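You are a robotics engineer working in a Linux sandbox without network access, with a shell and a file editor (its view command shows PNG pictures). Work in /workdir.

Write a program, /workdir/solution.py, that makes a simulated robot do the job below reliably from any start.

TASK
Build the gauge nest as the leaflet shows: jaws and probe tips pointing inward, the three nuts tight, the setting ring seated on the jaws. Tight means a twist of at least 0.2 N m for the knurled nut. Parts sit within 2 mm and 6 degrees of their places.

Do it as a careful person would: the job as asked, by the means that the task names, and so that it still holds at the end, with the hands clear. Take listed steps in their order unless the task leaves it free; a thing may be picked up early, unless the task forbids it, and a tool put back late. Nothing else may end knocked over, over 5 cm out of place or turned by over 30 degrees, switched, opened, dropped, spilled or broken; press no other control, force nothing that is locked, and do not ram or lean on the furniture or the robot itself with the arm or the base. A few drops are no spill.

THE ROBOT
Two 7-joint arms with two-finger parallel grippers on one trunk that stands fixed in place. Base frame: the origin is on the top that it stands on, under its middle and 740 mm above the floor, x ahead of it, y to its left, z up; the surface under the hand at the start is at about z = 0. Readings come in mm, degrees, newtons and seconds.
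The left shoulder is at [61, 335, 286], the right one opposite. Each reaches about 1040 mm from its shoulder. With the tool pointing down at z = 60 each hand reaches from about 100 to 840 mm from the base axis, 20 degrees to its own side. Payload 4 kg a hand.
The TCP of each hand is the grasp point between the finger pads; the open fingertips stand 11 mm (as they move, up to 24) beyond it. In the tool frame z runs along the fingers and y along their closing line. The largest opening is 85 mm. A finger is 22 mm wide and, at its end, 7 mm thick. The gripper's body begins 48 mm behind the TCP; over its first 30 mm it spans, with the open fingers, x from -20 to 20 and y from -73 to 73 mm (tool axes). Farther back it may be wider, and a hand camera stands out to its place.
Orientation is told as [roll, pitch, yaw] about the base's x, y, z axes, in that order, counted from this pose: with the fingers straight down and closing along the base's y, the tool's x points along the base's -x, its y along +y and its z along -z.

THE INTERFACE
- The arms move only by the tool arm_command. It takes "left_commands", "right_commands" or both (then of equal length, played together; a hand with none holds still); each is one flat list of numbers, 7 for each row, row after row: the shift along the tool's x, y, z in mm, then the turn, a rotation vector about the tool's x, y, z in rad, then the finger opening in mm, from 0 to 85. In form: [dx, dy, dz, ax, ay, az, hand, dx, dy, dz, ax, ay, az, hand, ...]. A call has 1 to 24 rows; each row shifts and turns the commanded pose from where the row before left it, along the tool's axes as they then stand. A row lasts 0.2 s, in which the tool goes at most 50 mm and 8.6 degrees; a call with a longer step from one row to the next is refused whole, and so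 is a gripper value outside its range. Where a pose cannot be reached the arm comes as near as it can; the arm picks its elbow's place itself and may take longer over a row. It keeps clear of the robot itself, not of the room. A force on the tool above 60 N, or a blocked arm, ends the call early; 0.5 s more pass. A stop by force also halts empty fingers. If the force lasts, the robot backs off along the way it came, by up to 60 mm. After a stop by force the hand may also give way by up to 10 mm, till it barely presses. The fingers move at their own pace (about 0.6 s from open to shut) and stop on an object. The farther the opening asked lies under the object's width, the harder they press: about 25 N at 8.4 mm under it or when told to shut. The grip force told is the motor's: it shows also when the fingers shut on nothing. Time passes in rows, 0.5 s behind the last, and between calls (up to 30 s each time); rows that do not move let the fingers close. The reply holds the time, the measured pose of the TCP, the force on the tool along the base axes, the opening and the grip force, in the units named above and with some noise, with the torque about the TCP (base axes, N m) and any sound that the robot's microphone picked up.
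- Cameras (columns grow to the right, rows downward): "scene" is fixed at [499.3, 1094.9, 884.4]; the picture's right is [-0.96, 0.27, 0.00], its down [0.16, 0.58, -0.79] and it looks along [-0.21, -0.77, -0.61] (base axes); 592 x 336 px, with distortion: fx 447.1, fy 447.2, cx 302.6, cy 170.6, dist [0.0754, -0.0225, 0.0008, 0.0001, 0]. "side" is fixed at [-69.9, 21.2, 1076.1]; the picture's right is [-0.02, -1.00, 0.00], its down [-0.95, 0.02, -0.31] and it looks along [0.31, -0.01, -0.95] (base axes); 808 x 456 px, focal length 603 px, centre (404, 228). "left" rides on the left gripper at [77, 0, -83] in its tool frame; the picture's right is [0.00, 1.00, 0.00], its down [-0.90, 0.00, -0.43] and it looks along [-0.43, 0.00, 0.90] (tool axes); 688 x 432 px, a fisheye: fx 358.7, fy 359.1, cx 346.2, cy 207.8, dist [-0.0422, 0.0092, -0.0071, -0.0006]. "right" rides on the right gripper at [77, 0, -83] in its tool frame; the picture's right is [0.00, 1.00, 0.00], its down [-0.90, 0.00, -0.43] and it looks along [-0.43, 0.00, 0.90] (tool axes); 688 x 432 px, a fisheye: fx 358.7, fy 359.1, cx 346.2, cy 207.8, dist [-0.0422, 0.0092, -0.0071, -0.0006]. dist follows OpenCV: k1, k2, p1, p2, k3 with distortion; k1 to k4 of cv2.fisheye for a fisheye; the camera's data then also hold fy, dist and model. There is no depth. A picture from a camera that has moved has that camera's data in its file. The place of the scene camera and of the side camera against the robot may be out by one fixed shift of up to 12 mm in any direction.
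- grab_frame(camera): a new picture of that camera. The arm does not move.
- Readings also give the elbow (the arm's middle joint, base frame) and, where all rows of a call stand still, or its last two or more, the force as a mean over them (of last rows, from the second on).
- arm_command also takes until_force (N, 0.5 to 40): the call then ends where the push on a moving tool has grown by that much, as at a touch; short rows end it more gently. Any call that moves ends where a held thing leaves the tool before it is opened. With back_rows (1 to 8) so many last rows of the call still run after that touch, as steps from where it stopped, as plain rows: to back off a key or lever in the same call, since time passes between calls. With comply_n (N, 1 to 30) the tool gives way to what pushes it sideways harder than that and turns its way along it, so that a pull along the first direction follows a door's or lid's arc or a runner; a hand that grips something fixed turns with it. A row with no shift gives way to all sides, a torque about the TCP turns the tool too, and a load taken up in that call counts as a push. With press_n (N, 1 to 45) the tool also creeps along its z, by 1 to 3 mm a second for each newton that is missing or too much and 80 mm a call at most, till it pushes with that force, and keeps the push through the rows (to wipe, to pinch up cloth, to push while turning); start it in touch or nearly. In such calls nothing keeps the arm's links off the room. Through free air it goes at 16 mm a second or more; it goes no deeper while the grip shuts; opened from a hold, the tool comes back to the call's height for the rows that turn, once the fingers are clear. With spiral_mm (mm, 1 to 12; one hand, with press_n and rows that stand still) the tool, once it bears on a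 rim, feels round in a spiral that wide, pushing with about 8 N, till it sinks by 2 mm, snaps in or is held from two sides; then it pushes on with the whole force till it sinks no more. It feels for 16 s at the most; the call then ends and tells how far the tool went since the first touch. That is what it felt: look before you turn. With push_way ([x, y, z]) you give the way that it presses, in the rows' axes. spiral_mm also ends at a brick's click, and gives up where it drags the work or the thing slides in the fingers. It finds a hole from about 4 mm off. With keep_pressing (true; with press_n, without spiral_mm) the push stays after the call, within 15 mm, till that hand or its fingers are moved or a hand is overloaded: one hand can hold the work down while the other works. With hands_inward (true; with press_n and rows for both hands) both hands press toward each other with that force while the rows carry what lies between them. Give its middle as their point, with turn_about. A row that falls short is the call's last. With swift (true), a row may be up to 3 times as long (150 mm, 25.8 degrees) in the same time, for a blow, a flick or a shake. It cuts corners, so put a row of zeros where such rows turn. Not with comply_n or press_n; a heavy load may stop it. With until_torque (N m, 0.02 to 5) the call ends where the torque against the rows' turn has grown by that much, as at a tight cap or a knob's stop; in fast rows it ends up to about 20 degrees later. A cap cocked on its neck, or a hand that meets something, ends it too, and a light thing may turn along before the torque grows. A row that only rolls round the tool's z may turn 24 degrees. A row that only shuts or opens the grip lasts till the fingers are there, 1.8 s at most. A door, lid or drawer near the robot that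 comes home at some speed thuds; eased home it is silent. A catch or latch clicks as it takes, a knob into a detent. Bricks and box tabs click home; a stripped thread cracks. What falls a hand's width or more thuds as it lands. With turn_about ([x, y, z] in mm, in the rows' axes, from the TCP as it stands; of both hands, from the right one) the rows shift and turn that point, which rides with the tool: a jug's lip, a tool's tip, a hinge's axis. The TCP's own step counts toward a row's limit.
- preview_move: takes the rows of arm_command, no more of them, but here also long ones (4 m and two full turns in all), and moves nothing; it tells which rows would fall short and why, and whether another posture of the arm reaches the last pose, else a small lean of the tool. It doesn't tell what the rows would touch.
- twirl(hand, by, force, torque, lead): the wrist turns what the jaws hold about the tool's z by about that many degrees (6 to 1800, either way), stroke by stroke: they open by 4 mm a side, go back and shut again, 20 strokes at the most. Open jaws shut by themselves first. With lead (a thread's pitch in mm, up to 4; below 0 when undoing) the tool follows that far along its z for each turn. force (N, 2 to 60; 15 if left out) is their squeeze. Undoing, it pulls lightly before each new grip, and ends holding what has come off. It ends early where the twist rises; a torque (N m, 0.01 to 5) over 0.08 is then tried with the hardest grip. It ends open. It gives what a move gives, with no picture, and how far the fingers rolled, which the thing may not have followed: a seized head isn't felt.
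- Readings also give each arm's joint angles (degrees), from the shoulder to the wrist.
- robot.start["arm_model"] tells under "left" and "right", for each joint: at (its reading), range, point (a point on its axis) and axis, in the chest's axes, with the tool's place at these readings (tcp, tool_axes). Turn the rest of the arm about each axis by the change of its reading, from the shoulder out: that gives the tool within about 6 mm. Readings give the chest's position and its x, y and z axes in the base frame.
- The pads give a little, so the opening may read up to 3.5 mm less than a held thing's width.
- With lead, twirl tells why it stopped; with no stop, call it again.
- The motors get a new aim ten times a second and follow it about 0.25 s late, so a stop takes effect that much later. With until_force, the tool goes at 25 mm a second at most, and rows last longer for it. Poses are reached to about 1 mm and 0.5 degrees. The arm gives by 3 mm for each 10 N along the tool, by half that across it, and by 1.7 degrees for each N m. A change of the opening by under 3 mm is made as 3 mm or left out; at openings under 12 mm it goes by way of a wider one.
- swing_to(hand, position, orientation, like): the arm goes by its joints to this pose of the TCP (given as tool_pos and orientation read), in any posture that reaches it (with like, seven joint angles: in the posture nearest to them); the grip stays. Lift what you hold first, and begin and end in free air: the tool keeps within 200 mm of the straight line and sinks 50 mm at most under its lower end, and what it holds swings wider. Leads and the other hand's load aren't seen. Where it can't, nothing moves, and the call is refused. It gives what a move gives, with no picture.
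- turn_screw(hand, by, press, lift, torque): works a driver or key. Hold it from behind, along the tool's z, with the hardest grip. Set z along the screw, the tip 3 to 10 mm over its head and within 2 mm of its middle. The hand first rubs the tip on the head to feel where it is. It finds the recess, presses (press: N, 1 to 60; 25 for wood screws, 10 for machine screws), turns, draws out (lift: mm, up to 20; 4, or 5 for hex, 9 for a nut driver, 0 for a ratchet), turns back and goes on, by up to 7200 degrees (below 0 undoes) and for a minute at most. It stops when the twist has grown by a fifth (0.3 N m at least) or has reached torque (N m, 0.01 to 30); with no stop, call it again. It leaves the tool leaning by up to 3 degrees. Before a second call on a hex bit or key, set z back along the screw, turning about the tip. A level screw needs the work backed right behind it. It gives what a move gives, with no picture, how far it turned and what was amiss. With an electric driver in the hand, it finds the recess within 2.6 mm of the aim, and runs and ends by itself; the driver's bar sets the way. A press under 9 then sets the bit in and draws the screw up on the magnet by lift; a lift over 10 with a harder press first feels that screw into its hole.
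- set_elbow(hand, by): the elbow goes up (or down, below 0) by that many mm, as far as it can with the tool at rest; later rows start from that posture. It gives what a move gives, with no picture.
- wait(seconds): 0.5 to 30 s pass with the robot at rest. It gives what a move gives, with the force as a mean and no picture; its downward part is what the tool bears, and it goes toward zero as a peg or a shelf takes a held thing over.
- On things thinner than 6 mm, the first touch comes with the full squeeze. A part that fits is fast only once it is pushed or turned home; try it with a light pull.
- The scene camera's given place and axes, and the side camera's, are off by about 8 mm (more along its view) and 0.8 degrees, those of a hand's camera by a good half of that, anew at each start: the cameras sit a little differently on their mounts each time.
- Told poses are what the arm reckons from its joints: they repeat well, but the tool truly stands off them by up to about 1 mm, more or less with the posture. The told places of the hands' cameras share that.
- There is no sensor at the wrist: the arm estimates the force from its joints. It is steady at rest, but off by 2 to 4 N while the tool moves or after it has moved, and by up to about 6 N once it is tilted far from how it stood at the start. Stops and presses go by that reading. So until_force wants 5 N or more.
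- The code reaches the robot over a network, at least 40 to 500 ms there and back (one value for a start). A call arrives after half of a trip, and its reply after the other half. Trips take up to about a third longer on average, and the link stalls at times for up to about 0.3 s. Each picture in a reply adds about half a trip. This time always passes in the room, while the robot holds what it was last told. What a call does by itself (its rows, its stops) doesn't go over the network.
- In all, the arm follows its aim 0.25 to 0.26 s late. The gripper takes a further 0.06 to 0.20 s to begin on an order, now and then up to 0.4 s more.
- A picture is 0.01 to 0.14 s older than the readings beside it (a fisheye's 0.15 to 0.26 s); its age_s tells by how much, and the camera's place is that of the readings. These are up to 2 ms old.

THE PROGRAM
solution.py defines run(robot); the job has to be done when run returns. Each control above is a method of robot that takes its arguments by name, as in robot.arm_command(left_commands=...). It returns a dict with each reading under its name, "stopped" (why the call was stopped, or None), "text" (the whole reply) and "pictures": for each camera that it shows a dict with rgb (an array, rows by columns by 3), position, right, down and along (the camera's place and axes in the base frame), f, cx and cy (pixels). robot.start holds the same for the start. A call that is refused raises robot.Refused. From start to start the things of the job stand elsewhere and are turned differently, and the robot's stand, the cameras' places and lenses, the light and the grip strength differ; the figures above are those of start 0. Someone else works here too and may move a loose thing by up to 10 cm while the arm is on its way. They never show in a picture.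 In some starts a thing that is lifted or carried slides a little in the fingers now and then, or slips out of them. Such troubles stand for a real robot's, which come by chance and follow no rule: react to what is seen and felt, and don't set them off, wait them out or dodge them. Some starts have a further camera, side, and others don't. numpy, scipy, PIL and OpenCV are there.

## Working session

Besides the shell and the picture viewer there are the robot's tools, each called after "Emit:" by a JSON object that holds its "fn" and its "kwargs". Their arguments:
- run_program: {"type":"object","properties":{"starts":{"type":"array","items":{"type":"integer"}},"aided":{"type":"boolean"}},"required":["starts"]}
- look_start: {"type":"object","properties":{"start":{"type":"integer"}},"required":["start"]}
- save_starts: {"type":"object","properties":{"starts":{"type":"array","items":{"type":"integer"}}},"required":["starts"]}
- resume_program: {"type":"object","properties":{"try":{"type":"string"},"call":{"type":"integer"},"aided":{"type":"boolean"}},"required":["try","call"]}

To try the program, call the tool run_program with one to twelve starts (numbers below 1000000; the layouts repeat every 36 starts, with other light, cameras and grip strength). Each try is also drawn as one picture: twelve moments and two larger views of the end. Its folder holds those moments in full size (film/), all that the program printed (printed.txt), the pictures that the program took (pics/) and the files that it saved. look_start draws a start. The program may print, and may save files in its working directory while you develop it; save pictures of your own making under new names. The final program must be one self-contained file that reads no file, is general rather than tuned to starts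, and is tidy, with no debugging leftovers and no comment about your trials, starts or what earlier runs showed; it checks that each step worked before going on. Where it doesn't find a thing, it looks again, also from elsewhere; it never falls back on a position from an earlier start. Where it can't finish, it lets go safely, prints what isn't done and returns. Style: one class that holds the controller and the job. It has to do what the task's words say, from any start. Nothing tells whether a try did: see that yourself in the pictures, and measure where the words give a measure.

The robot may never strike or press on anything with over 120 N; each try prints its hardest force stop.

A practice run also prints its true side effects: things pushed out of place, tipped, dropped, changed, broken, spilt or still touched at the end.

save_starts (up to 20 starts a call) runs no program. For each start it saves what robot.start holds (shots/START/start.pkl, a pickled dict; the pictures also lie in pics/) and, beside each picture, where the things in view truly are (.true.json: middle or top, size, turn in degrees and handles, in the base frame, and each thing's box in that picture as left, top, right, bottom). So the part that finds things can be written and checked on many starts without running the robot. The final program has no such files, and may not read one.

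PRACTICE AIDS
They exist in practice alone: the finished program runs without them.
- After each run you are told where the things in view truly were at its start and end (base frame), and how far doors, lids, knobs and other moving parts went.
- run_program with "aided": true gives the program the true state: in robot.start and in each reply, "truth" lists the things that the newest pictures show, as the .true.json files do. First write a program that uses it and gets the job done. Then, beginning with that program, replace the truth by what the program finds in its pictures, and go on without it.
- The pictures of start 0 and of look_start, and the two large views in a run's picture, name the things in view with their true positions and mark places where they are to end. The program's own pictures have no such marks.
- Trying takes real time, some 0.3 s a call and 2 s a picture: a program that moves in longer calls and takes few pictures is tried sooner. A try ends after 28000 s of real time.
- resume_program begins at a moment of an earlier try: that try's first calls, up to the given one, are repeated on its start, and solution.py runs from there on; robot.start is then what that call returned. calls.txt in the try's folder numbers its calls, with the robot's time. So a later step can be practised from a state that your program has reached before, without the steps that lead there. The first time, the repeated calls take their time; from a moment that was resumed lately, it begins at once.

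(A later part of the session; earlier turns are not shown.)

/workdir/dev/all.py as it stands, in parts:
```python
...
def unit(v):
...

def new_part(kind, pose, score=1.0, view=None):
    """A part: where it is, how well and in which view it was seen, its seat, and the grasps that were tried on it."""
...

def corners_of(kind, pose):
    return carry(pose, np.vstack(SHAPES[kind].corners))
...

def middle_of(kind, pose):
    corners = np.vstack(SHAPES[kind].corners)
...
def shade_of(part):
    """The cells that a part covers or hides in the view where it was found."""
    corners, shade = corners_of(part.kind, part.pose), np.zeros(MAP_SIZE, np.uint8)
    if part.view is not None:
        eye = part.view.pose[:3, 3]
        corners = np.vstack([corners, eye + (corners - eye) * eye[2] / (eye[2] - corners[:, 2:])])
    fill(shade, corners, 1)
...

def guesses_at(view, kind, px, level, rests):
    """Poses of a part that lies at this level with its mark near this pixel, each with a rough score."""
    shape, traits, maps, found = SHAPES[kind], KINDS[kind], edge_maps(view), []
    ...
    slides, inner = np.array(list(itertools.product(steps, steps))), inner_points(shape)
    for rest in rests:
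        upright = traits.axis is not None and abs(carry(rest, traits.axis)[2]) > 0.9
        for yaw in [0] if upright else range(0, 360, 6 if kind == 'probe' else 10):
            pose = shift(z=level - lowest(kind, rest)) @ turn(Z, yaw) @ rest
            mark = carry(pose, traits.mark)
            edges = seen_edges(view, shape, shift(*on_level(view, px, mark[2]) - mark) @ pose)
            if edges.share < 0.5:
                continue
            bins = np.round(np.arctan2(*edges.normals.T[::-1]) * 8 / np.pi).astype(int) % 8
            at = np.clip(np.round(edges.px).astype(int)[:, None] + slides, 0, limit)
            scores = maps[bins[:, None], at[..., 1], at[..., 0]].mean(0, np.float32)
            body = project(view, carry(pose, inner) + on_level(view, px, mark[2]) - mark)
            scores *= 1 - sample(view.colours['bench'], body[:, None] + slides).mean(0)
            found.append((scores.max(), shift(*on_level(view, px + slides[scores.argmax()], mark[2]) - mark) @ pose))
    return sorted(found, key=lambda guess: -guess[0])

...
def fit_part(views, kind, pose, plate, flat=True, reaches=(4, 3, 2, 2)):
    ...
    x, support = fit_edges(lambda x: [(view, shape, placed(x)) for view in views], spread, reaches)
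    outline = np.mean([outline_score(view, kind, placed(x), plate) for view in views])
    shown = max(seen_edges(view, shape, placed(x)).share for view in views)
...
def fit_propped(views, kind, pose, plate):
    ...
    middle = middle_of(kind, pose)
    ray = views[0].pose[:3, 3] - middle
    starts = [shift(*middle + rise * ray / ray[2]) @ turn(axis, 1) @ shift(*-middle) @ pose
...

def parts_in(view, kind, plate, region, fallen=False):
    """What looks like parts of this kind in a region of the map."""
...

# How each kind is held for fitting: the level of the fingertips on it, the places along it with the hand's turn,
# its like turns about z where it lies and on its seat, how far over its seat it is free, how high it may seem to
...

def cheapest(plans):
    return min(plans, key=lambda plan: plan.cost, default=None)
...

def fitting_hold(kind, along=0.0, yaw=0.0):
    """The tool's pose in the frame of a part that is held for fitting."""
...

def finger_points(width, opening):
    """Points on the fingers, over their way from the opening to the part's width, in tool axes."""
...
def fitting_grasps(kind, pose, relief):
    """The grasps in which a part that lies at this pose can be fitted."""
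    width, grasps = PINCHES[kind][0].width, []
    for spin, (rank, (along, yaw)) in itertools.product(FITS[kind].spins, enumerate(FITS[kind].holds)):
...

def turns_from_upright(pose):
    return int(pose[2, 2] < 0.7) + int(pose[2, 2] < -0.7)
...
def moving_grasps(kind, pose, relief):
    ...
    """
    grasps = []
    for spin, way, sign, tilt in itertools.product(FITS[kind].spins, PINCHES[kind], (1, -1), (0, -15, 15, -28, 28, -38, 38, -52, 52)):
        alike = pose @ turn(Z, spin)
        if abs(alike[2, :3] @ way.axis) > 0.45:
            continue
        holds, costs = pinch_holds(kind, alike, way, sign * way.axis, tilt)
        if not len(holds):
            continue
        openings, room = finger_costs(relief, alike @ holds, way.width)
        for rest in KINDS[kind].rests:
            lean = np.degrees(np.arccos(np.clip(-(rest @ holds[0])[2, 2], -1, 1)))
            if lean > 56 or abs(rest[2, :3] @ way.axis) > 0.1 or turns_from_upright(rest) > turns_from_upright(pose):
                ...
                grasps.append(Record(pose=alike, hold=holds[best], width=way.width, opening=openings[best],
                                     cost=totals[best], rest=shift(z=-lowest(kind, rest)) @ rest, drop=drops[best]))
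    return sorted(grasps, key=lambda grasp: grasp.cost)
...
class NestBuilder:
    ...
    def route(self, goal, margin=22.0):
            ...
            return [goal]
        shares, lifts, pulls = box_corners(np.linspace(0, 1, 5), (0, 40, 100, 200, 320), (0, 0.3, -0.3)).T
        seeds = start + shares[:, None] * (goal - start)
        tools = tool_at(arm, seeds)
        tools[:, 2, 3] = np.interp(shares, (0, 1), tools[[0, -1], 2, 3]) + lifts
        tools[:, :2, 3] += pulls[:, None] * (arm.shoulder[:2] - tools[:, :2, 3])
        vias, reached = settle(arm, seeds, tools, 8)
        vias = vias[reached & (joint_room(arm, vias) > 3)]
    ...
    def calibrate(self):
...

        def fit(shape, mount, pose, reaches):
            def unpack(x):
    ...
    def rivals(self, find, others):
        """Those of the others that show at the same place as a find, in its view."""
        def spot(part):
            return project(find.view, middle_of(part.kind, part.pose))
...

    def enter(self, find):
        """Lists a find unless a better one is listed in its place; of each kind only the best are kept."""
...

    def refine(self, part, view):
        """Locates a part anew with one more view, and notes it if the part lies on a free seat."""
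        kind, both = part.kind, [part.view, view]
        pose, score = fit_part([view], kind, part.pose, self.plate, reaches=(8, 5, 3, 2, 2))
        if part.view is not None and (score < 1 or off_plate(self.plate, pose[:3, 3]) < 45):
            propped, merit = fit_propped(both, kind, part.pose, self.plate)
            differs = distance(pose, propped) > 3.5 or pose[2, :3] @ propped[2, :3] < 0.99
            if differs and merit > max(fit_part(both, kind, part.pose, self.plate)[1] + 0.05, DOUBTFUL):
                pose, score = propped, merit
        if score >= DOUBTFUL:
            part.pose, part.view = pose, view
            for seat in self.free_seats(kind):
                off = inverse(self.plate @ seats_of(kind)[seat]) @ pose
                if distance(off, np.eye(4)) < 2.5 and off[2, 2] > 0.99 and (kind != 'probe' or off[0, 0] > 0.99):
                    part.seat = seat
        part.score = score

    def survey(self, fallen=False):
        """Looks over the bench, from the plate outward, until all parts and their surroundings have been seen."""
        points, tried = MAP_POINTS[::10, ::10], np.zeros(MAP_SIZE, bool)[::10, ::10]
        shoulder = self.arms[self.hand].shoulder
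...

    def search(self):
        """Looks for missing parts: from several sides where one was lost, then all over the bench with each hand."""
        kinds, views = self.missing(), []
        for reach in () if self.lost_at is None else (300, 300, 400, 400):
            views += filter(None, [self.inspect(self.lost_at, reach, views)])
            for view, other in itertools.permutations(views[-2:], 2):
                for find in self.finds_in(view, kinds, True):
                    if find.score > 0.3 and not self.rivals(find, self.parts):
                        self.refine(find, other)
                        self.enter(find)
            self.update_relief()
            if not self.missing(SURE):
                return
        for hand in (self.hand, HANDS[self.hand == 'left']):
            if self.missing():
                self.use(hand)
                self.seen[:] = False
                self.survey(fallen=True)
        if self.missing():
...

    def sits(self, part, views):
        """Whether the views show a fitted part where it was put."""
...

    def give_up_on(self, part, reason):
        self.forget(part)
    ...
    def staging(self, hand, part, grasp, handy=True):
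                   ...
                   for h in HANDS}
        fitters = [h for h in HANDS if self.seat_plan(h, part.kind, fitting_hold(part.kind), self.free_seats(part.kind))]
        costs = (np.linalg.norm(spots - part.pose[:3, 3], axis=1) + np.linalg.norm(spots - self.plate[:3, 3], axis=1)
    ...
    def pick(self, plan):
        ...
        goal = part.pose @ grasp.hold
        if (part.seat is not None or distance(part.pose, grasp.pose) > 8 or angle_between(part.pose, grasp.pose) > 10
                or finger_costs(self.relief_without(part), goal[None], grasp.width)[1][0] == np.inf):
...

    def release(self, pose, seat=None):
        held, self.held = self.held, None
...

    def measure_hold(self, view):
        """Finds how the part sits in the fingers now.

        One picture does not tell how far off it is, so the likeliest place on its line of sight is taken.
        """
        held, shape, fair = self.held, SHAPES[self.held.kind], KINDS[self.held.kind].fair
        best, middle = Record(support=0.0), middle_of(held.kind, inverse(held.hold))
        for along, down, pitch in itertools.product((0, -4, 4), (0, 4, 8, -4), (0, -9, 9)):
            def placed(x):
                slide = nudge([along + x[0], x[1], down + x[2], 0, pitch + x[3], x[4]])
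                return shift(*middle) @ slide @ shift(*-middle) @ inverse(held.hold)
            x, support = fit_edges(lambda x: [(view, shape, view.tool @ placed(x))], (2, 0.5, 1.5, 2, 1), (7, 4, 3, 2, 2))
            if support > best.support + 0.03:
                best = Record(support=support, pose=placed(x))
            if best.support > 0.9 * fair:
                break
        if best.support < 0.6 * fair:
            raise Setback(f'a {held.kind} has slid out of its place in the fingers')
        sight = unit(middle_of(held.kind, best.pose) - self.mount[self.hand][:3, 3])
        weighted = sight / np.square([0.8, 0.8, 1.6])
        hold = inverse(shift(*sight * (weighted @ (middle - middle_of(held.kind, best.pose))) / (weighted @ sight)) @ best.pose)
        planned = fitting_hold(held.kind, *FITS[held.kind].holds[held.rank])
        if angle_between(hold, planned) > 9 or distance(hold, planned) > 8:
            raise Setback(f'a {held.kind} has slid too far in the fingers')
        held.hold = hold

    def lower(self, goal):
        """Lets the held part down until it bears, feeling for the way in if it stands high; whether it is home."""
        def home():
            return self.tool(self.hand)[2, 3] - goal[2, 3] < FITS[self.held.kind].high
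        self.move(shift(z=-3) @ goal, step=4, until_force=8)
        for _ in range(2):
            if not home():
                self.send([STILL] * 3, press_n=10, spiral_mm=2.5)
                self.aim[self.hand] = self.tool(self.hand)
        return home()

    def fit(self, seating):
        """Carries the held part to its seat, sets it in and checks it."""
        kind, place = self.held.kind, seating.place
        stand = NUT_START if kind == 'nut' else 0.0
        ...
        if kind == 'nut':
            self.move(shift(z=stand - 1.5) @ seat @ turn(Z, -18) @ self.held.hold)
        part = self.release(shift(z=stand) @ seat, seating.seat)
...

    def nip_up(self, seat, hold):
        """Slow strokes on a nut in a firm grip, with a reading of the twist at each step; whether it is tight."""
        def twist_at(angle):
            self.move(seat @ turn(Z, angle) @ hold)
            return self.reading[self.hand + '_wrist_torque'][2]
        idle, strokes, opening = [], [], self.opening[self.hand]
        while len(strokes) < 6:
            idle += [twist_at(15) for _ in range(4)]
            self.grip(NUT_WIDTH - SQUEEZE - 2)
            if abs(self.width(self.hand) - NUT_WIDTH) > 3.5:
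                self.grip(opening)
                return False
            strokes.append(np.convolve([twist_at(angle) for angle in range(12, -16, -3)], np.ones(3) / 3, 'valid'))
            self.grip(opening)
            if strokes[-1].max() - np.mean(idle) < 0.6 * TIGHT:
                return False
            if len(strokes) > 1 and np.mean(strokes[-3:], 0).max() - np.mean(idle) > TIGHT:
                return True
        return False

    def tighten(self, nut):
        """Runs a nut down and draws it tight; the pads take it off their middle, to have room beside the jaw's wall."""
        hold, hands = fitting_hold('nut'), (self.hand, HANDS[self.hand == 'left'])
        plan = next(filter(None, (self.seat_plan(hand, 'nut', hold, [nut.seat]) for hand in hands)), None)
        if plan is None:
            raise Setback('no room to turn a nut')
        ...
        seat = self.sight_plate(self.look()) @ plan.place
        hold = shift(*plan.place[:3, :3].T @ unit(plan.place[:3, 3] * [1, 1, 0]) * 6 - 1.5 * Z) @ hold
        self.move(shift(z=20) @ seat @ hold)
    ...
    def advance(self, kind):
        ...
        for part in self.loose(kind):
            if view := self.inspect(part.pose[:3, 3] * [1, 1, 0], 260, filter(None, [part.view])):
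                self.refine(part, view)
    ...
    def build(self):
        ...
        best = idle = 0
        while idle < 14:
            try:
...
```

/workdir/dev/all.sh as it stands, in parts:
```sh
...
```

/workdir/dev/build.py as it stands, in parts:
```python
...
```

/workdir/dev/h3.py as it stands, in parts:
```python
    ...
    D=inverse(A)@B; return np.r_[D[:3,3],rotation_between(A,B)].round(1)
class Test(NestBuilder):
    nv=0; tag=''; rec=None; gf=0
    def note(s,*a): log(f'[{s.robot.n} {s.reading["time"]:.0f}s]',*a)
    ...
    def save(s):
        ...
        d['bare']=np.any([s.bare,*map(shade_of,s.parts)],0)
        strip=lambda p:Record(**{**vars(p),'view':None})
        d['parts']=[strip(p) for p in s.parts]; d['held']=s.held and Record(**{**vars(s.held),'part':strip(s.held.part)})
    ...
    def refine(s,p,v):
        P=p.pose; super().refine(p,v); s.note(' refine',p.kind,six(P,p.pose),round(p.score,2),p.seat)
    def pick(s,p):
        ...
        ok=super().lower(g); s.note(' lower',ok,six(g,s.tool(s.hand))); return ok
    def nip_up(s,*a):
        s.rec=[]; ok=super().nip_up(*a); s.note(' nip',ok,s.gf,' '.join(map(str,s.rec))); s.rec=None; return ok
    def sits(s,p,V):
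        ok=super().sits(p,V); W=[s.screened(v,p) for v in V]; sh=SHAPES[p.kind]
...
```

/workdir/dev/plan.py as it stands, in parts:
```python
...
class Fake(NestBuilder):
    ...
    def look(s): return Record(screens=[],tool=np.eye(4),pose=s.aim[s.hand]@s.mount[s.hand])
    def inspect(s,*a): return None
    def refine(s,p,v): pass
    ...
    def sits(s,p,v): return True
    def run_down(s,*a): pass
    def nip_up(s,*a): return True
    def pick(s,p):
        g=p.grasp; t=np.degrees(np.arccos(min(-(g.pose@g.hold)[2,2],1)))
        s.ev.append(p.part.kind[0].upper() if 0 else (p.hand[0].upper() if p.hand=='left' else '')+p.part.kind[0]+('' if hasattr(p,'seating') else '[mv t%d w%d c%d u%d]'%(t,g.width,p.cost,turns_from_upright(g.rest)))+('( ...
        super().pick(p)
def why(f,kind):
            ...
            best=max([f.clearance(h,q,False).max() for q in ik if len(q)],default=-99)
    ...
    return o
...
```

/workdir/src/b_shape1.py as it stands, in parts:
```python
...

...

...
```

```bash
cd /workdir && cp -r src /tmp/src_015 && python3 - <<'E'
exec(open('dev/ed.py').read())
B='src/b_shape1.py'
between(B,"    add_rod(shape, (0, 0, 0), Z, 8.5, 4.5, ends=(0,))","    shape.corners.append(circle((0, 0, 14)",'''    add_rod(shape, (0, 0, 0), Z, 8.2, 3.3, ends=(0,))
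    for rim, bore in ((3.3, 0.1), (13.9, 12.5)):
        add_circle(shape, (0, 0, rim), Z, 11.9)
        add_circle(shape, (0, 0, bore), Z, 3.3, 0.7)
''')
# ---- finding
between(FI,"def new_part(","def corners_of",'''def new_part(kind, pose, score=1.0, views=()):
    """A part: where it is, how well and in which views it was seen, its seat, and the grasps that were tried on it."""
    return Record(kind=kind, pose=pose, score=score, views=list(views), seat=None, tight=False, misses=[])


''')
sub(FI,'''    """The cells that a part covers or hides in the view where it was found."""''','''    """The cells that a part covers, or hides in its last view."""''')
sub(FI,'''    if part.view is not None:
        eye = part.view.pose[:3, 3]
''','''    if part.views:
        eye = part.views[-1].pose[:3, 3]
''')
sub(FI,'''def middle_of(kind, pose):''','''def grounded(kind, rest):
    return shift(z=-lowest(kind, rest)) @ rest


def middle_of(kind, pose):''')
sub(FI,"pose = shift(z=level - lowest(kind, rest)) @ turn(Z, yaw) @ rest","pose = shift(z=level) @ turn(Z, yaw) @ grounded(kind, rest)")
sub(FI,"ray = views[0].pose[:3, 3] - middle","ray = views[-1].pose[:3, 3] - middle")
s=open(FI).read(); s=s[:s.index("def parts_in(")]+'''def fit_resting(view, kind, px, plate, rests):
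    """The best pose and score for a part that rests on the bench or the plate with its mark near this pixel."""
    off = off_plate(plate, on_level(view, px, PLATE_TOP))
    levels = [0.0] * int(off > -15) + [PLATE_TOP] * int(off < 15)
    fits = [fit_part([view], kind, pose, plate) for level in levels for rest in rests
            for score, pose in guesses_at(view, kind, px, level, rest)[:3]
            if score > 0.25 and outline_score(view, kind, pose, plate) > 0]
    return max(fits, key=lambda fit: fit[1], default=(None, 0.0))


def parts_in(view, kind, plate, region, fallen=False):
    """What looks like parts of this kind in a region of the map."""
    rests = KINDS[kind].rests[:None if fallen else 1]
    fits = [fit_resting(view, kind, px, plate, rests) for px in marks_in(view, kind, plate, region)[:10]]
    return [new_part(kind, pose, score, [view]) for pose, score in fits if score > 0]


def lie_alike(kind, a, b):
    """Whether two poses put a part in the same place with the same side up."""
    axis = KINDS[kind].axis
    tilt = np.linalg.norm(a[2, :3] - b[2, :3]) if axis is None else np.linalg.norm((a - b)[:3, :3] @ axis)
    return tilt < 0.14 and np.linalg.norm(middle_of(kind, a) - middle_of(kind, b)) < 3.5
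'''
open(FI,'w').write(s)
between(FI,"    for rest in rests:\n        upright","    return sorted(found, key=lambda guess",'''    upright = traits.axis is not None and abs(carry(rest, traits.axis)[2]) > 0.9
    for yaw in [0] if upright else range(0, 360, 6 if kind == 'probe' else 10):
        pose = shift(z=level) @ turn(Z, yaw) @ grounded(kind, rest)
        mark = carry(pose, traits.mark)
        edges = seen_edges(view, shape, shift(*on_level(view, px, mark[2]) - mark) @ pose)
        if edges.share < 0.5:
            continue
        bins = np.round(np.arctan2(*edges.normals.T[::-1]) * 8 / np.pi).astype(int) % 8
        at = np.clip(np.round(edges.px).astype(int)[:, None] + slides, 0, limit)
        scores = maps[bins[:, None], at[..., 1], at[..., 0]].mean(0, np.float32)
        body = project(view, carry(pose, inner) + on_level(view, px, mark[2]) - mark)
        scores *= 1 - sample(view.colours['bench'], body[:, None] + slides).mean(0)
        found.append((scores.max(), shift(*on_level(view, px + slides[scores.argmax()], mark[2]) - mark) @ pose))
''')
sub(FI,"def guesses_at(view, kind, px, level, rests):","def guesses_at(view, kind, px, level, rest):")
sub(FI,'"""Poses of a part that lies at this level with','"""Poses of a part that rests in this way at this level with')
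# ---- grasps
between(F,"# How each kind is held for fitting","def cheapest",'''
def fitting_hold(tips, width, along=0.0, yaw=0.0, cost=0.0):
    """A way to hold a part for fitting, with the fingertips at a level on it; hold is the tool's pose in its frame."""
    return Record(hold=shift(along, 0, tips + tip_reach(width)) @ turn(Z, yaw) @ DOWN, width=width, cost=cost)


# For each kind: the holds for fitting, its like turns about z where it lies and on its seat, how far over its seat
# it is free, how high it may seem to stand when it is home, and its radius.
FITS = {
    'jaw': Record(holds=[fitting_hold(2.5, 22, along, yaw, 2 * abs(along)) for along in (-2, 6, -10) for yaw in (0, 180)],
                  spins=[0], turns=[0], free=23, high=2.5, radius=28),
    'nut': Record(holds=[fitting_hold(2.5, 26)], spins=range(0, 360, 15), turns=[0, 180], free=9, high=1.7, radius=15),
    'cradle': Record(holds=[fitting_hold(2.5, 46, yaw=90), fitting_hold(2.5, 24, cost=40)],
                     spins=[0, 180], turns=[0, 180], free=9, high=2.5, radius=30),
    'probe': Record(holds=[fitting_hold(-5, 14, yaw=yaw) for yaw in (0, 180)],
                    spins=[0], turns=[0], free=16, high=2.5, radius=36),
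    'ring': Record(holds=[fitting_hold(11.5, 80)], spins=range(0, 360, 15), turns=range(0, 360, 60), free=16, high=2.5,
                   radius=44)}
HOVER, SQUEEZE = 70.0, 12.0
NUT_WIDTH, NUT_START = 26.0, 5.8          # a nut meets the thread this far over its seat
STROKE, TIGHT = 58.0, 0.21                # degrees for each grip on a nut; the twist to reach, N m


''')
between(F,"def fitting_hold(kind, along","def finger_points","")
between(F,"    width, grasps = PINCHES[kind][0].width, []","def turns_from_upright",'''    grasps = []
    for spin, (rank, way) in itertools.product(FITS[kind].spins, enumerate(FITS[kind].holds)):
        alike = pose @ turn(Z, spin)
        (opening,), (cost,) = finger_costs(relief, (alike @ way.hold)[None], way.width)
        if pose[2, 2] > 0.85 and cost < np.inf:
            grasps.append(Record(pose=alike, hold=way.hold, width=way.width, opening=opening, cost=cost + way.cost,
                                 rest=grounded(kind, np.eye(4)), drop=0.0, rank=rank))
    return grasps


''')
sub(F,"rest=shift(z=-lowest(kind, rest)) @ rest,","rest=grounded(kind, rest),")
# ---- stock
between(S,"        def spot(part):","    def enter(",'''        view = find.views[-1]

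        def spot(part):
            return project(view, middle_of(part.kind, part.pose))
        reach = 11 * view.focal[0] / distance(view.pose, find.pose)
        return [other for other in others if other.kind == find.kind and np.linalg.norm(spot(other) - spot(find)) < reach]

''')
between(S,"    def refine(","    def survey(",'''    def refine(self, part, view):
        """Locates a part anew with one more view; it may turn out to rest otherwise, or to lean on something."""
        kind, traits, views = part.kind, KINDS[part.kind], [*part.views[-2:], view]
        pose, score = fit_part([view], kind, part.pose, self.plate, reaches=(8, 5, 3, 2, 2))
        leaning = not any(np.linalg.norm(pose[2] - (shift(z=level) @ grounded(kind, rest))[2]) < 0.1
                          for level in (0, PLATE_TOP) for rest in traits.rests)
        if score < 1.05 or leaning:
            px = project(view, carry(pose if score >= DOUBTFUL else part.pose, traits.mark))
            resting, merit = fit_resting(view, kind, px, self.plate, traits.rests)
            if merit > max(score + (-0.1 if leaning else 0.04), DOUBTFUL) and (score < DOUBTFUL or not lie_alike(kind, pose, resting)):
                pose, score = resting, merit
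        if len(views) > 1 and self.relief_without(part)[cells_of(corners_of(kind, pose))][:, 6].any():
            propped, merit = fit_propped(views, kind, pose if score >= DOUBTFUL else part.pose, self.plate)
            if merit > max(fit_part(views, kind, pose, self.plate)[1] + 0.08, DOUBTFUL) and not lie_alike(kind, pose, propped):
                pose, score = propped, merit
        if score >= DOUBTFUL:
            part.pose, part.views = pose, views
        part.score = score

''')
between(S,"    def search(","        for hand in (self.hand, HANDS[self.hand == 'left']):\n            if self.missing():",'''    def search(self):
        """Looks for missing parts: from several sides where one was lost, then all over the bench with each hand."""
        views = []
        for reach in () if self.lost_at is None else (270, 270, 400, 400):
            views += filter(None, [self.inspect(self.lost_at, reach, views)])
            if len(views) < 2:
                continue
            self.check_free_seats(views[:2])
            kinds = self.missing(SURE)
            for view, other in itertools.permutations(views[-2:]):
                for find in self.finds_in(view, kinds, True):
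                    if find.score > 0.3 and not self.rivals(find, [part for part in self.parts if part.score >= SURE]):
                        self.refine(find, other)
                        self.enter(find)
            self.update_relief()
            if not self.missing(SURE):
                return
''')
between(S,"    def sits(","    def give_up_on(",'''    def seat_score(self, part, views):
        """How well the views show a part in its very place; None if they do not show that place."""
        views, shape = [self.screened(view, part) for view in views], SHAPES[part.kind]
        if max(seen_edges(view, shape, part.pose).share for view in views) < 0.35:
            return None
        x, support = fit_edges(lambda x: [(view, shape, part.pose @ nudge(x)) for view in views],
                               (2, 2, 2, 3, 3, 3), (4, 3, 2, 2))
        return support / KINDS[part.kind].fair * (np.linalg.norm(x[:3]) < 3.5 and np.linalg.norm(x[3:]) < 6)

    def sits(self, part, views):
        score = self.seat_score(part, views)
        return score is None or score > 0.68

    def check_free_seats(self, views):
        """Lists missing parts that turn out to have dropped right into their seats."""
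        for kind in self.missing():
            for seat, stand in itertools.product(self.free_seats(kind), (NUT_START, 3, 0) if kind == 'nut' else (0,)):
                part = new_part(kind, shift(z=stand) @ self.plate @ seats_of(kind)[seat])
                if kind in self.missing() and seat in self.free_seats(kind) and (self.seat_score(part, views) or 0) > SURE:
                    part.seat = seat
                    self.parts.append(part)

    def review(self):
        """Checks the fitted parts from two sides, unless a nut holds them; one that has moved counts as lost there."""
        views, clamped = [], [part.seat for part in self.parts if part.tight]
        for _ in range(2):
            views += filter(None, [self.inspect(self.plate[:3, 3], 290, views)])
        for part in self.parts:
            fast = part.kind in ('jaw', 'nut') and part.seat in clamped
            if views and part.seat is not None and not fast and not self.sits(part, views):
                self.give_up_on(part, f'a {part.kind} has left its seat')
        self.reviewed = True

''')
# ---- job
sub(J,"fitters = [h for h in HANDS if self.seat_plan(h, part.kind, fitting_hold(part.kind), self.free_seats(part.kind))]",
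"""fitters = [h for h in HANDS if any(self.seat_plan(h, part.kind, way.hold, self.free_seats(part.kind))
                                           for way in FITS[part.kind].holds[:2])]""")
sub(J,"if (part.seat is not None or distance(part.pose, grasp.pose) > 8","if (distance(part.pose, grasp.pose) > 8")
between(J,"    def measure_hold(","    def fit(",'''    def measure_hold(self, view):
        """Finds how the part sits in the fingers now; one that has slid far or is upside down has to be taken anew.

        One picture tells little of its distance, so for a small slide the likeliest place on its line of sight is taken.
        """
        held, shape, fair = self.held, SHAPES[self.held.kind], KINDS[self.held.kind].fair
        planned = inverse(FITS[held.kind].holds[held.rank].hold)
        best, middle = Record(support=0.0), middle_of(held.kind, planned)
        rests = [grounded(held.kind, rest) for rest in KINDS[held.kind].rests[:2 if held.kind == 'nut' else 1]]
        for pitch, along, down, rest in itertools.product((0, -9, 9, -20, 20), (0, -4, 4), (0, 4, 8, 12, -4), rests):
            def placed(x):
                slide = nudge([along + x[0], x[1], down + x[2], 0, pitch + x[3], x[4]])
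                return shift(*middle) @ slide @ shift(*-middle) @ planned @ rest @ inverse(rests[0])
            x, support = fit_edges(lambda x: [(view, shape, view.tool @ placed(x))], (2, 0.5, 1.5, 2, 1), (7, 4, 3, 2, 2))
            if support > best.support + 0.03:
                best = Record(support=support, pose=placed(x), rest=rest)
            if best.support > 0.92 * fair:
                break
        if best.support < 0.6 * fair:
            raise Setback(f'a {held.kind} has slid out of its place in the fingers')
        slide = middle_of(held.kind, best.pose) - middle
        if np.linalg.norm(slide) > 4.5 or angle_between(best.pose, planned) > 6:
            held.hold, held.rest = inverse(best.pose), best.rest
            raise Setback(f'a {held.kind} does not sit right in the fingers')
        sight = unit(middle + slide - self.mount[self.hand][:3, 3])
        weighted = sight / np.square([0.8, 0.8, 1.2 + 0.4 * np.linalg.norm(slide)])
        held.hold = inverse(shift(*-sight * (weighted @ slide) / (weighted @ sight)) @ best.pose)

    def lower(self, goal):
        """Lets the held part down until it bears, feeling for the way in if it stands high; whether it is home."""
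        def height():
            return self.tool(self.hand)[2, 3] - goal[2, 3]
        self.move(shift(z=-5) @ goal, step=4, until_force=8)
        for _ in range(2):
            if height() > FITS[self.held.kind].high:
                self.send([STILL] * 3, press_n=10, spiral_mm=2.5)
                self.aim[self.hand] = self.tool(self.hand)
        return -3 < height() <= FITS[self.held.kind].high

''')
sub(J,"turn(Z, -18) @ self.held.hold","turn(Z, -12) @ self.held.hold")
between(J,"    def nip_up(","    def tighten(",'''    def nip_up(self, seat, hold):
        """Slow strokes on a nut in a firm grip, with the twist read at each step there and back; whether it is tight."""
        def twists(angles):
            readings = []
            for angle in angles:
                self.move(seat @ turn(Z, angle) @ hold)
                readings.append(self.reading[self.hand + '_wrist_torque'][2])
            return readings
        idle, gripped, opening = [], [], self.opening[self.hand]
        for count in range(1, 11):
            idle += twists(range(-12, 21, 8))
            self.grip(NUT_WIDTH - SQUEEZE - 2)
            if abs(self.width(self.hand) - NUT_WIDTH) > 3.5:
                self.grip(opening)
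                return False
            gripped.append(twists(range(16, -21, -4)))
            self.grip(opening)
            twist = np.mean(gripped[-4:], 0) - np.mean(idle[-20:])
            if count >= 2 and twist.mean() < 0.05:
                return False
            if count >= 4 and np.convolve(twist, np.ones(3) / 3, 'valid').max() > TIGHT:
                return True
        return False

''')
sub(J,"hold, hands = fitting_hold('nut'), (self.hand","hold, hands = FITS['nut'].holds[0].hold, (self.hand")
sub(J,"* 6 - 1.5 * Z) @ hold","* 6 + 1.5 * Z) @ hold")
sub(J,"260, filter(None, [part.view]))","260, part.views)")
sub(J,"while idle < 14:","while idle < 20:")
# ---- harness
sub(H,"strip=lambda p:Record(**{**vars(p),'view':None})","strip=lambda p:Record(**{**vars(p),'views':[]})")
between(H,"    def sits(s,p,V):","    def release(",'''    def seat_score(s,p,V):
        sc=super().seat_score(p,V); s.note(' sits',p.kind,sc and round(sc,2)); return sc
''')
sub(H,"s.note(' refine',p.kind,six(P,p.pose),round(p.score,2),p.seat)","s.note(' refine',p.kind,six(P,p.pose),round(p.score,2),*([] if p.pose[2,2]>.999 and p.pose[2,3]<7.5 else [p.pose[2].round(2)]))")
sub(H,"s.note(' nip',ok,s.gf,' '.join(map(str,s.rec))); s.rec=None","R=np.array(s.rec[:len(s.rec)//17*17]).reshape(-1,17); s.note(' nip',ok,s.gf,len(R),*([(R[:,6:16].mean(0)-R[:,:5].mean()).round().astype(int),(R[:,6:16].mean(1)-R[:,:5].mean(1)).round().astype(int)] if len(R) else [])); s.rec=None")
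sub(P,"fitting_hold(kind)","FITS[kind].holds[0].hold")
E
cat > dev/q.py <<'E'
exec(open('/workdir/dev/env.py').read())
FL=shift(z=14)@turn(Y,180)
def at(r,n,p):
    v=load_view(r,n); f=min(parts_in(v,'nut',v.plate,np.ones(MAP_SIZE,bool)),key=lambda f:distance(f.pose,shift(*p))); return v,shift(*f.pose[:2,3])
DN=[at('015_start1',n,p) for n,p in ((178,(477,41)),(403,(418,89)),(406,(418,89)),(410,(418,89)),(414,(418,89)),(803,(440,360)))]
UP=[at(*a) for a in [('014_start9',93,(314.5,-309.6)),('014_start9',103,(314.5,-309.6)),('014_start1',124,(478,71)),('012_start9',140,(415,-658)),('015_start0',479,(163,-347)),('015_start1',158,(428,93)),('015_start1',194,(299,-59)),('015_start0',96,(275,3)),('015_start0',340,(147,-235)),('015_start0',492,(260,-100))]]
for S in (DN,UP):
    for v,P in S:
        t=time.process_time(); px=project(v,carry(P,(0,0,7)))
        print('d %.0f'%distance(v.pose,P),'elev %.0f'%np.degrees(np.arcsin(unit(v.pose[:3,3]-P[:3,3])[2])),np.round([fit_resting(v,'nut',px,v.plate,[r])[1] for r in KINDS['nut'].rests],2),'%.1fs'%(time.process_time()-t))
    print()
E
python3 dev/q.py
```

```text
d 287 elev 85 [1.01 0.88 0.45] 0.2s
d 302 elev 72 [0.88 0.83 0.59] 0.2s
d 301 elev 72 [1.13 0.97 0.7 ] 0.2s
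d 197 elev 67 [0.76 0.93 0.53] 0.2s
d 202 elev 80 [1.17 0.94 0.5 ] 0.2s
d 195 elev 69 [0.76 1.   0.49] 0.2s

d 199 elev 67 [0.88 0.67 0.47] 0.4s
d 199 elev 67 [1.07 0.63 0.51] 0.2s
d 196 elev 68 [1.1  0.65 0.53] 0.2s
d 198 elev 68 [0.97 0.59 0.48] 0.2s
d 209 elev 82 [0.82 0.69 0.33] 0.2s
d 298 elev 74 [0.86 0.79 0.38] 0.2s
d 197 elev 67 [0.89 0.64 0.54] 0.2s
d 185 elev 67 [0.97 0.57 0.59] 0.2s
d 205 elev 68 [1.03 0.7  0.49] 0.2s
d 205 elev 68 [1.06 0.64 0.54] 0.2s
```

```bash
cd /workdir && python3 - <<'E'
s=open('dev/q.py').read(); s=s[:s.index("for S in (DN,UP)")]+'''
boss=new_shape(); add_rod(boss,(0,0,0),Z,8.2,3.3,ends=(0,),gap=1.0)
boss2=new_shape(); add_rod(boss2,(0,0,0),Z,8.2,3.3,gap=1.0)
ims=[]
for S in (DN,UP):
    for v,P in S:
        px=project(v,carry(P,(0,0,7))); Q,sc=fit_resting(v,'nut',px,v.plate,[KINDS['nut'].rests[1]])
        e=seen_edges(v,boss,Q); o,st=match_edges(v,e.px,e.normals,2)
        print('d %.0f'%distance(v.pose,P),'elev %.0f'%np.degrees(np.arcsin(unit(v.pose[:3,3]-P[:3,3])[2])),round(sc,2),round(edge_support(v,boss,Q),2),round(edge_support(v,boss2,Q),2),np.median(st).round(1))
        ims.append(draw(v,new_shape(),Q@shift(z=7),size=14000/distance(v.pose,P),px=130,label='%d'%len(ims)))
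    print()
mont(ims,8,'v/a.png')
'''
open('dev/q.py','w').write(s)
E
python3 dev/q.py
```

```text
d 287 elev 85 0.88 0.55 0.57 6.7
d 302 elev 72 0.83 0.28 0.37 0.7
d 301 elev 72 0.97 0.46 0.51 4.7
d 197 elev 67 0.93 0.64 0.65 9.7
d 202 elev 80 0.94 0.77 0.63 10.3
d 195 elev 69 1.0 0.64 0.6 8.8

d 199 elev 67 0.67 0.0 0.0 0.9
d 199 elev 67 0.63 0.0 0.01 1.5
d 196 elev 68 0.65 0.02 0.02 1.5
d 198 elev 68 0.59 0.0 0.0 1.0
d 209 elev 82 0.69 0.01 0.01 1.3
d 298 elev 74 0.79 0.0 0.0 0.0
d 197 elev 67 0.64 0.0 0.0 1.0
d 185 elev 67 0.57 0.08 0.1 3.3
d 205 elev 68 0.7 0.0 0.01 1.1
d 205 elev 68 0.64 0.0 0.0 0.9
```

View /workdir/v/a.png

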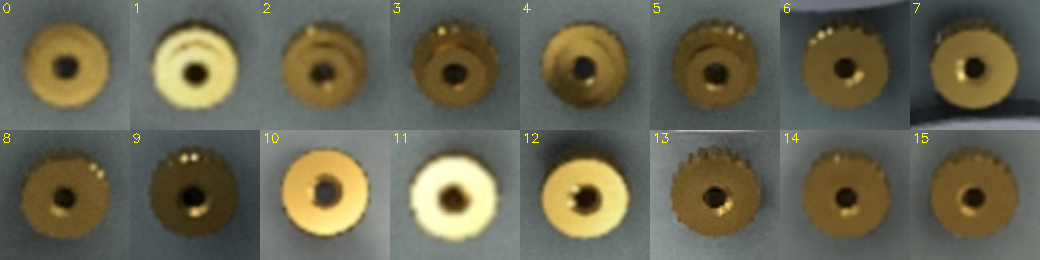

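```bash
cd /workdir && python3 - <<'E'
exec(open('dev/ed.py').read())
B='src/b_shape1.py'
sub(B,'''def nut_shape():
    shape = new_shape()
    add_rod(shape, (0, 0, 4.5), Z, 12.7, 8, ends=(0,))
    add_rod(shape, (0, 0, 0), Z, 8.2, 3.3, ends=(0,))
''','''def boss_shape():
    shape = new_shape()
    add_rod(shape, (0, 0, 0), Z, 8.2, 3.3, ends=(0,))
    return shape


def nut_shape():
    shape = boss_shape()
    add_rod(shape, (0, 0, 4.5), Z, 12.7, 8, ends=(0,))
''')
sub(B,"PLATE_RIM, PLATE = rim_shape(), plate_shape()","PLATE_RIM, PLATE, NUT_BOSS = rim_shape(), plate_shape(), boss_shape()")
sub(FI,"    outline = np.mean([outline_score(view, kind, placed(x), plate)",'''    if kind == 'nut' and pose[2, 2] < -0.7:          # only its boss tells an upturned nut from an upright one
        support *= 1.35 if max(edge_support(view, NUT_BOSS, placed(x)) for view in views) > 0.18 else 0.6
    outline = np.mean([outline_score(view, kind, placed(x), plate)''')
sub(S,"if score < 1.05 or leaning:","if score < 1.05 or leaning or kind == 'nut':")
sub(J,"one that has slid far or is upside down has to be taken anew.","one that has slid far has to be taken anew.")
sub(J,"        rests = [grounded(held.kind, rest) for rest in KINDS[held.kind].rests[:2 if held.kind == 'nut' else 1]]\n","")
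sub(J,"for pitch, along, down, rest in itertools.product((0, -9, 9, -20, 20), (0, -4, 4), (0, 4, 8, 12, -4), rests):","for pitch, along, down in itertools.product((0, -9, 9, -20, 20), (0, -4, 4), (0, 4, 8, 12, -4)):")
sub(J," @ planned @ rest @ inverse(rests[0])"," @ planned")
sub(J,"pose=placed(x), rest=rest)","pose=placed(x))")
sub(J,"held.hold, held.rest = inverse(best.pose), best.rest","held.hold = inverse(best.pose)")
sub(J,"does not sit right in the fingers","has slid too far in the fingers")
E
sed -i 's/    def inspect(s,\*a): return None/    def inspect(s,*a): return None/' dev/plan.py; time bash dev/all.sh $(seq 0 35) 2>&1 | cut -c1-200
```

```text
0 7s dq3506 j j j[t0 w49 c45] j n Ln Ln[t14 w26 c74] Ln c c c[t14 w46 c55] c p p Lp[t14 w69 c98] Lp Lr OK
1 4s dq3648 Lj Lj Lj[t27 w22 c48] Lj Ln Ln Ln Lc Lc c p Lp Lp[t14 w69 c68] Lp Lr OK
2 3s dq1196 <no clear way for the left arm>[] [338.2, -288.4] 
3 5s dq5029 j Lj Lj[t14 w49 c59] Lj n n n c c c[t14 w24 c71] Lc p p p[t27 w69 c88] Lp r OK
4 5s dq2672 j j j[t14 w49 c88] j n n n[t14 w26 c46] n c c c p p p[t52 w69 c101] p r OK
5 11s dq4021 Lj Lj[t14 w49 c57] Lj Lj[t14 w49 c77] Lj Ln Ln[t27 w26 c55] Ln Ln[t27 w26 c71] Ln Lc Lc Lc Lp Lp Lp[t0 w14 c79] Lp Lr OK
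6 4s dq3045 j Lj Lj Ln Ln n c c c p p p[t0 w69 c54] p r OK
7 9s dq5022 j Lj Lj[t0 w49 c46] Lj n n n[t0 w26 c49] Ln c c c[t0 w24 c41] Lc p p Lp[t14 w69 c118] Lp Lr[t27 w80 c53] Lr OK
8 6s dq3430 j j j[t0 w49 c49] j n n Ln c c c p p Lp Lr[t27 w80 c55] Lr OK
9 3s dq3201 j j Lj Ln n n c c c p p p[t52 w69 c136] p r OK
10 5s dq3509 j j Lj Ln Ln Ln Lc c c[t14 w46 c57] c p p p r OK
11 9s dq1795 <no way to grasp a cradle>[([ 601., -867.])] [338.2, -488.4]  yaw 94 fit 0 mv 0 | l: ik 0 gap -99 pick 0 seat False | r: ik 0 gap -99 pick 0 seat True
12 9s dq2733 j j j[t14 w22 c80] j n n[t14 w26 c47] n n[t15 w26 c46] n c c c p p Lp Lr OK
13 9s dq3382 p[t0 w14 c56] j j j[t14 w49 c41] j n n n[t38 w26 c69] n c c[t15 w24 c65] c c[t14 w46 c59] c p p Lp Lr OK
14 7s dq2902 j j j n n n[t27 w26 c65] n c c c p p Lp Lr[t14 w80 c65] Lr OK
15 5s dq4435 j Lj(208) Lj[t0 w49 c36] Lj n n n c c c[t0 w46 c42] Lc p p p[t27 w69 c91] Lp r OK
16 4s dq4203 j Lj Lj n n n c c c[t15 w46 c49] Lc p p p[t0 w14 c43] Lp r OK
17 5s dq3380 Lj Lj Lj[t0 w49 c54] Lj Ln Ln n c c c[t15 w24 c71] c p p p r OK
18 5s dq1529 <no way to grasp a cradle>[([ 521., -895.])] [338.2, -488.4]  yaw -94 fit 0 mv 28 | l: ik 0 gap -99 pick 0 seat False | r: ik 8 gap -19 pick 0 seat True
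19 10s dq5376 j Lj Lj[t14 w49 c55] Lj n n n[t0 w26 c33] Ln Lc c c[t27 w46 c84] Lc p p p[t14 w69 c87] Lp Lr[t14 w80 c41] Lr OK
20 6s dq3211 j j[t0 w49 c49] j j[t0 w49 c47] j n n n c c c[t14 w24 c51] c p p p r OK
21 9s dq3417 j Lj Lj[t14 w49 c68] Lj Ln n n[t27 w26 c62] n c c c p p p r[t14 w80 c57] r OK
22 8s dq3307 j Lj Lj Ln Ln Ln[t14 w26 c37] Ln Lc Lc Lc Lp p p[t0 w14 c94] p r[t14 w80 c73] r OK
23 10s dq3545 j j Lj Ln n n[t15 w26 c80] n c c[t15 w24 c71] c c[t27 w46 c71] c p p Lp r[t14 w80 c63] r OK
24 10s dq3551 j j j Ln Ln[t28 w26 c72] Ln n[t52 w26 c126] n c c c Lp Lp p[t14 w69 c95] p r OK
25 1s dq447 <no way to grasp a jaw>[([ 554., -406.])] [288.2, -538.4]  yaw -26 fit 0 mv 0 | l: ik 0 gap -99 pick 0 seat False | r: ik 0 gap -99 pick 0 seat True
26 6s dq2887 <no way to grasp a probe>[([ 470., -109.])] [338.2, 211.60000000000002]  yaw -53 fit 0 mv 2 | l: ik 2 gap 8 pick 0 seat True | r: ik 2 gap 8 pick 0 seat True
27 9s dq4226 <no clear way for the left arm>[] [338.2, -288.4] 
28 5s dq2524 <no way to grasp a probe>[([ 249., -476.])] [338.2, 111.60000000000002]  yaw -146 fit 2 mv 20 | l: ik 6 gap -6 pick 0 seat True | r: ik 10 gap -51 pick 0 seat True
29 8s dq5160 j Lj Lj[t0 w49 c34] Lj n n n[t0 w26 c39] Ln c c[t14 w46 c57] c c[t38 w46 c72] Lc p p p[t27 w69 c85] Lp r OK
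30 2s dq657 <no way to grasp a jaw>[([499., 349.])] [288.2, 161.60000000000002]  yaw 31 fit 6 mv 28 | l: ik 28 gap 2 pick 0 seat True | r: ik 6 gap -9 pick 0 seat True
31 9s dq5262 j j Lj n n n[t0 w26 c36] Ln c c c[t0 w24 c28] Lc p p[t27 w69 c90] p p[t52 w69 c172] Lp Lr[t14 w80 c39] Lr OK
32 8s dq3504 j Lj Lj[t15 w49 c54] Lj n n n[t14 w26 c57] n c c c p p p r[t15 w80 c50] r OK
33 5s dq2586 j j j n n n[t14 w26 c55] n c c c p p[t28 w69 c90] p p[t27 w69 c118] p r OK
34 5s dq3502 <no way to grasp a probe>[([ 516., -179.])] [338.2, 211.60000000000002]  yaw -123 fit 0 mv 0 | l: ik 0 gap -99 pick 0 seat True | r: ik 0 gap -99 pick 0 seat True
35 5s dq3669 j j j[t27 w22 c62] j n n n c c c[t14 w46 c67] Lc p p p[t0 w14 c51] Lp r OK
real	2m8.587s
user	3m50.558s
sys	0m1.762s
```

```bash
cd /workdir && cat > dev/q.py <<'E'
__name__='x'; exec(open('/workdir/dev/plan.py').read())
class F2(Fake):
    def travel(s,q,g):
        try: super().travel(q,g)
        except Setback:
            o=HANDS[s.hand=='left']; a=s.joints(s.hand)
            print(s.ev[-3:],s.hand,'from',a.round(),s.aim[s.hand][:3,3].round(),'to',q.round(),g[:3,3].round(),'gap',s.clearance(s.hand,np.array([a,q])).round(),'other',s.joints(o).round(),s.aim[o][:3,3].round(),s.parked[o].round(), bool(s.held))
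            J=a+np.linspace(0,1,12)[:,None]*(q-a); print(s.clearance(s.hand,J).round()); raise
for i in (2,27):
    f=F2(i)
    try:
        while f.next_step(): pass
    except Setback: pass
E
python3 dev/q.py
```

```text
['j', 'Lj', 'Lj[mv t15 w22 c35 u0]'] left from [ 71.  75.   0.  15. -15.  88.  82.] [ 223. -388.   98.] to [ 71.  48.   0.  74. -16.  63. 116.] [ 162. -220.   98.] gap [31. 31.] other [-106.   21.  -37.   83.   12.   80.  168.] [ 135. -753.  320.] [-106.   21.  -37.   83.   12.   80.  168.] True
[ 31.  31.  31.  20.   9.  -1.  -9. -13. -11.  -3.  12.  31.]
['p[mv t0 w14 c108 u0]', 'Lp', 'Lr[mv t15 w80 c40 u0]'] left from [ 77.  74.   0.  19. -13.  80.  60.] [ 170. -426.   87.] to [ 74.  54.   0.  65. -11.  73. 141.] [ 163. -222.   87.] gap [18. 25.] other [-106.   21.  -37.   83.   12.   80.  168.] [ 135. -753.  320.] [-106.   21.  -37.   83.   12.   80.  168.] True
[ 18.  14.  12.   5. -14. -31. -40. -35. -18.   6.  19.  25.]
```

```bash
cd /workdir && python3 - <<'E'
exec(open('dev/ed.py').read())
sub(G,"        shares, lifts, pulls = box_corners(np.linspace(0, 1, 5), (0, 40, 100, 200, 320), (0, 0.3, -0.3)).T\n",
"""        detours = itertools.product(np.linspace(0, 1, 5), (0, 40, 100, 200, 320), (0, 0.3, -0.3), (0, 0.14, -0.14))
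        shares, lifts, pulls, sides = np.array(list(detours)).T
""")
sub(G,"        tools[:, :2, 3] += pulls[:, None] * (arm.shoulder[:2] - tools[:, :2, 3])\n",
"""        inward = (arm.shoulder - tools[:, :3, 3]) * [1, 1, 0]
        tools[:, :3, 3] += pulls[:, None] * inward + sides[:, None] * np.cross(Z, inward)
""")
sub(H,"class Test(NestBuilder):\n    nv=0;","MODE=open('/workdir/dev/mode.txt').read().split()\nclass Test(NestBuilder):\n    nv=0;")
sub(H,"    def nip_up(s,*a):\n","""    def run_down(s,*a):
        if 'fast' not in MODE: super().run_down(*a)
    def nip_up(s,*a):
        if 'fast' in MODE: return True
""")
sub(H,"        sc=super().seat_score(p,V);","        if 'fast' in MODE and p.kind=='nut' and p.tight: p.pose=shift(z=NUT_START)@p.pose; return 1\n        sc=super().seat_score(p,V);")
E
echo fast > dev/mode.txt; bash dev/all.sh 2 27 | cut -c1-200; python3 dev/build.py base h3
```

```text
2 6s dq4862 p[t0 w14 c35] j Lj Lj[t15 w22 c35] Lj n n n c c c[t0 w24 c36] Lc Lp p p[t0 w14 c24] Lp r OK
27 9s dq4548 j Lj Lj[t0 w49 c34] Lj n n n[t14 w26 c83] n c c c[t14 w46 c60] Lc p p p[t0 w14 c108] Lp Lr[t15 w80 c40] Lr OK
1980 lines
```

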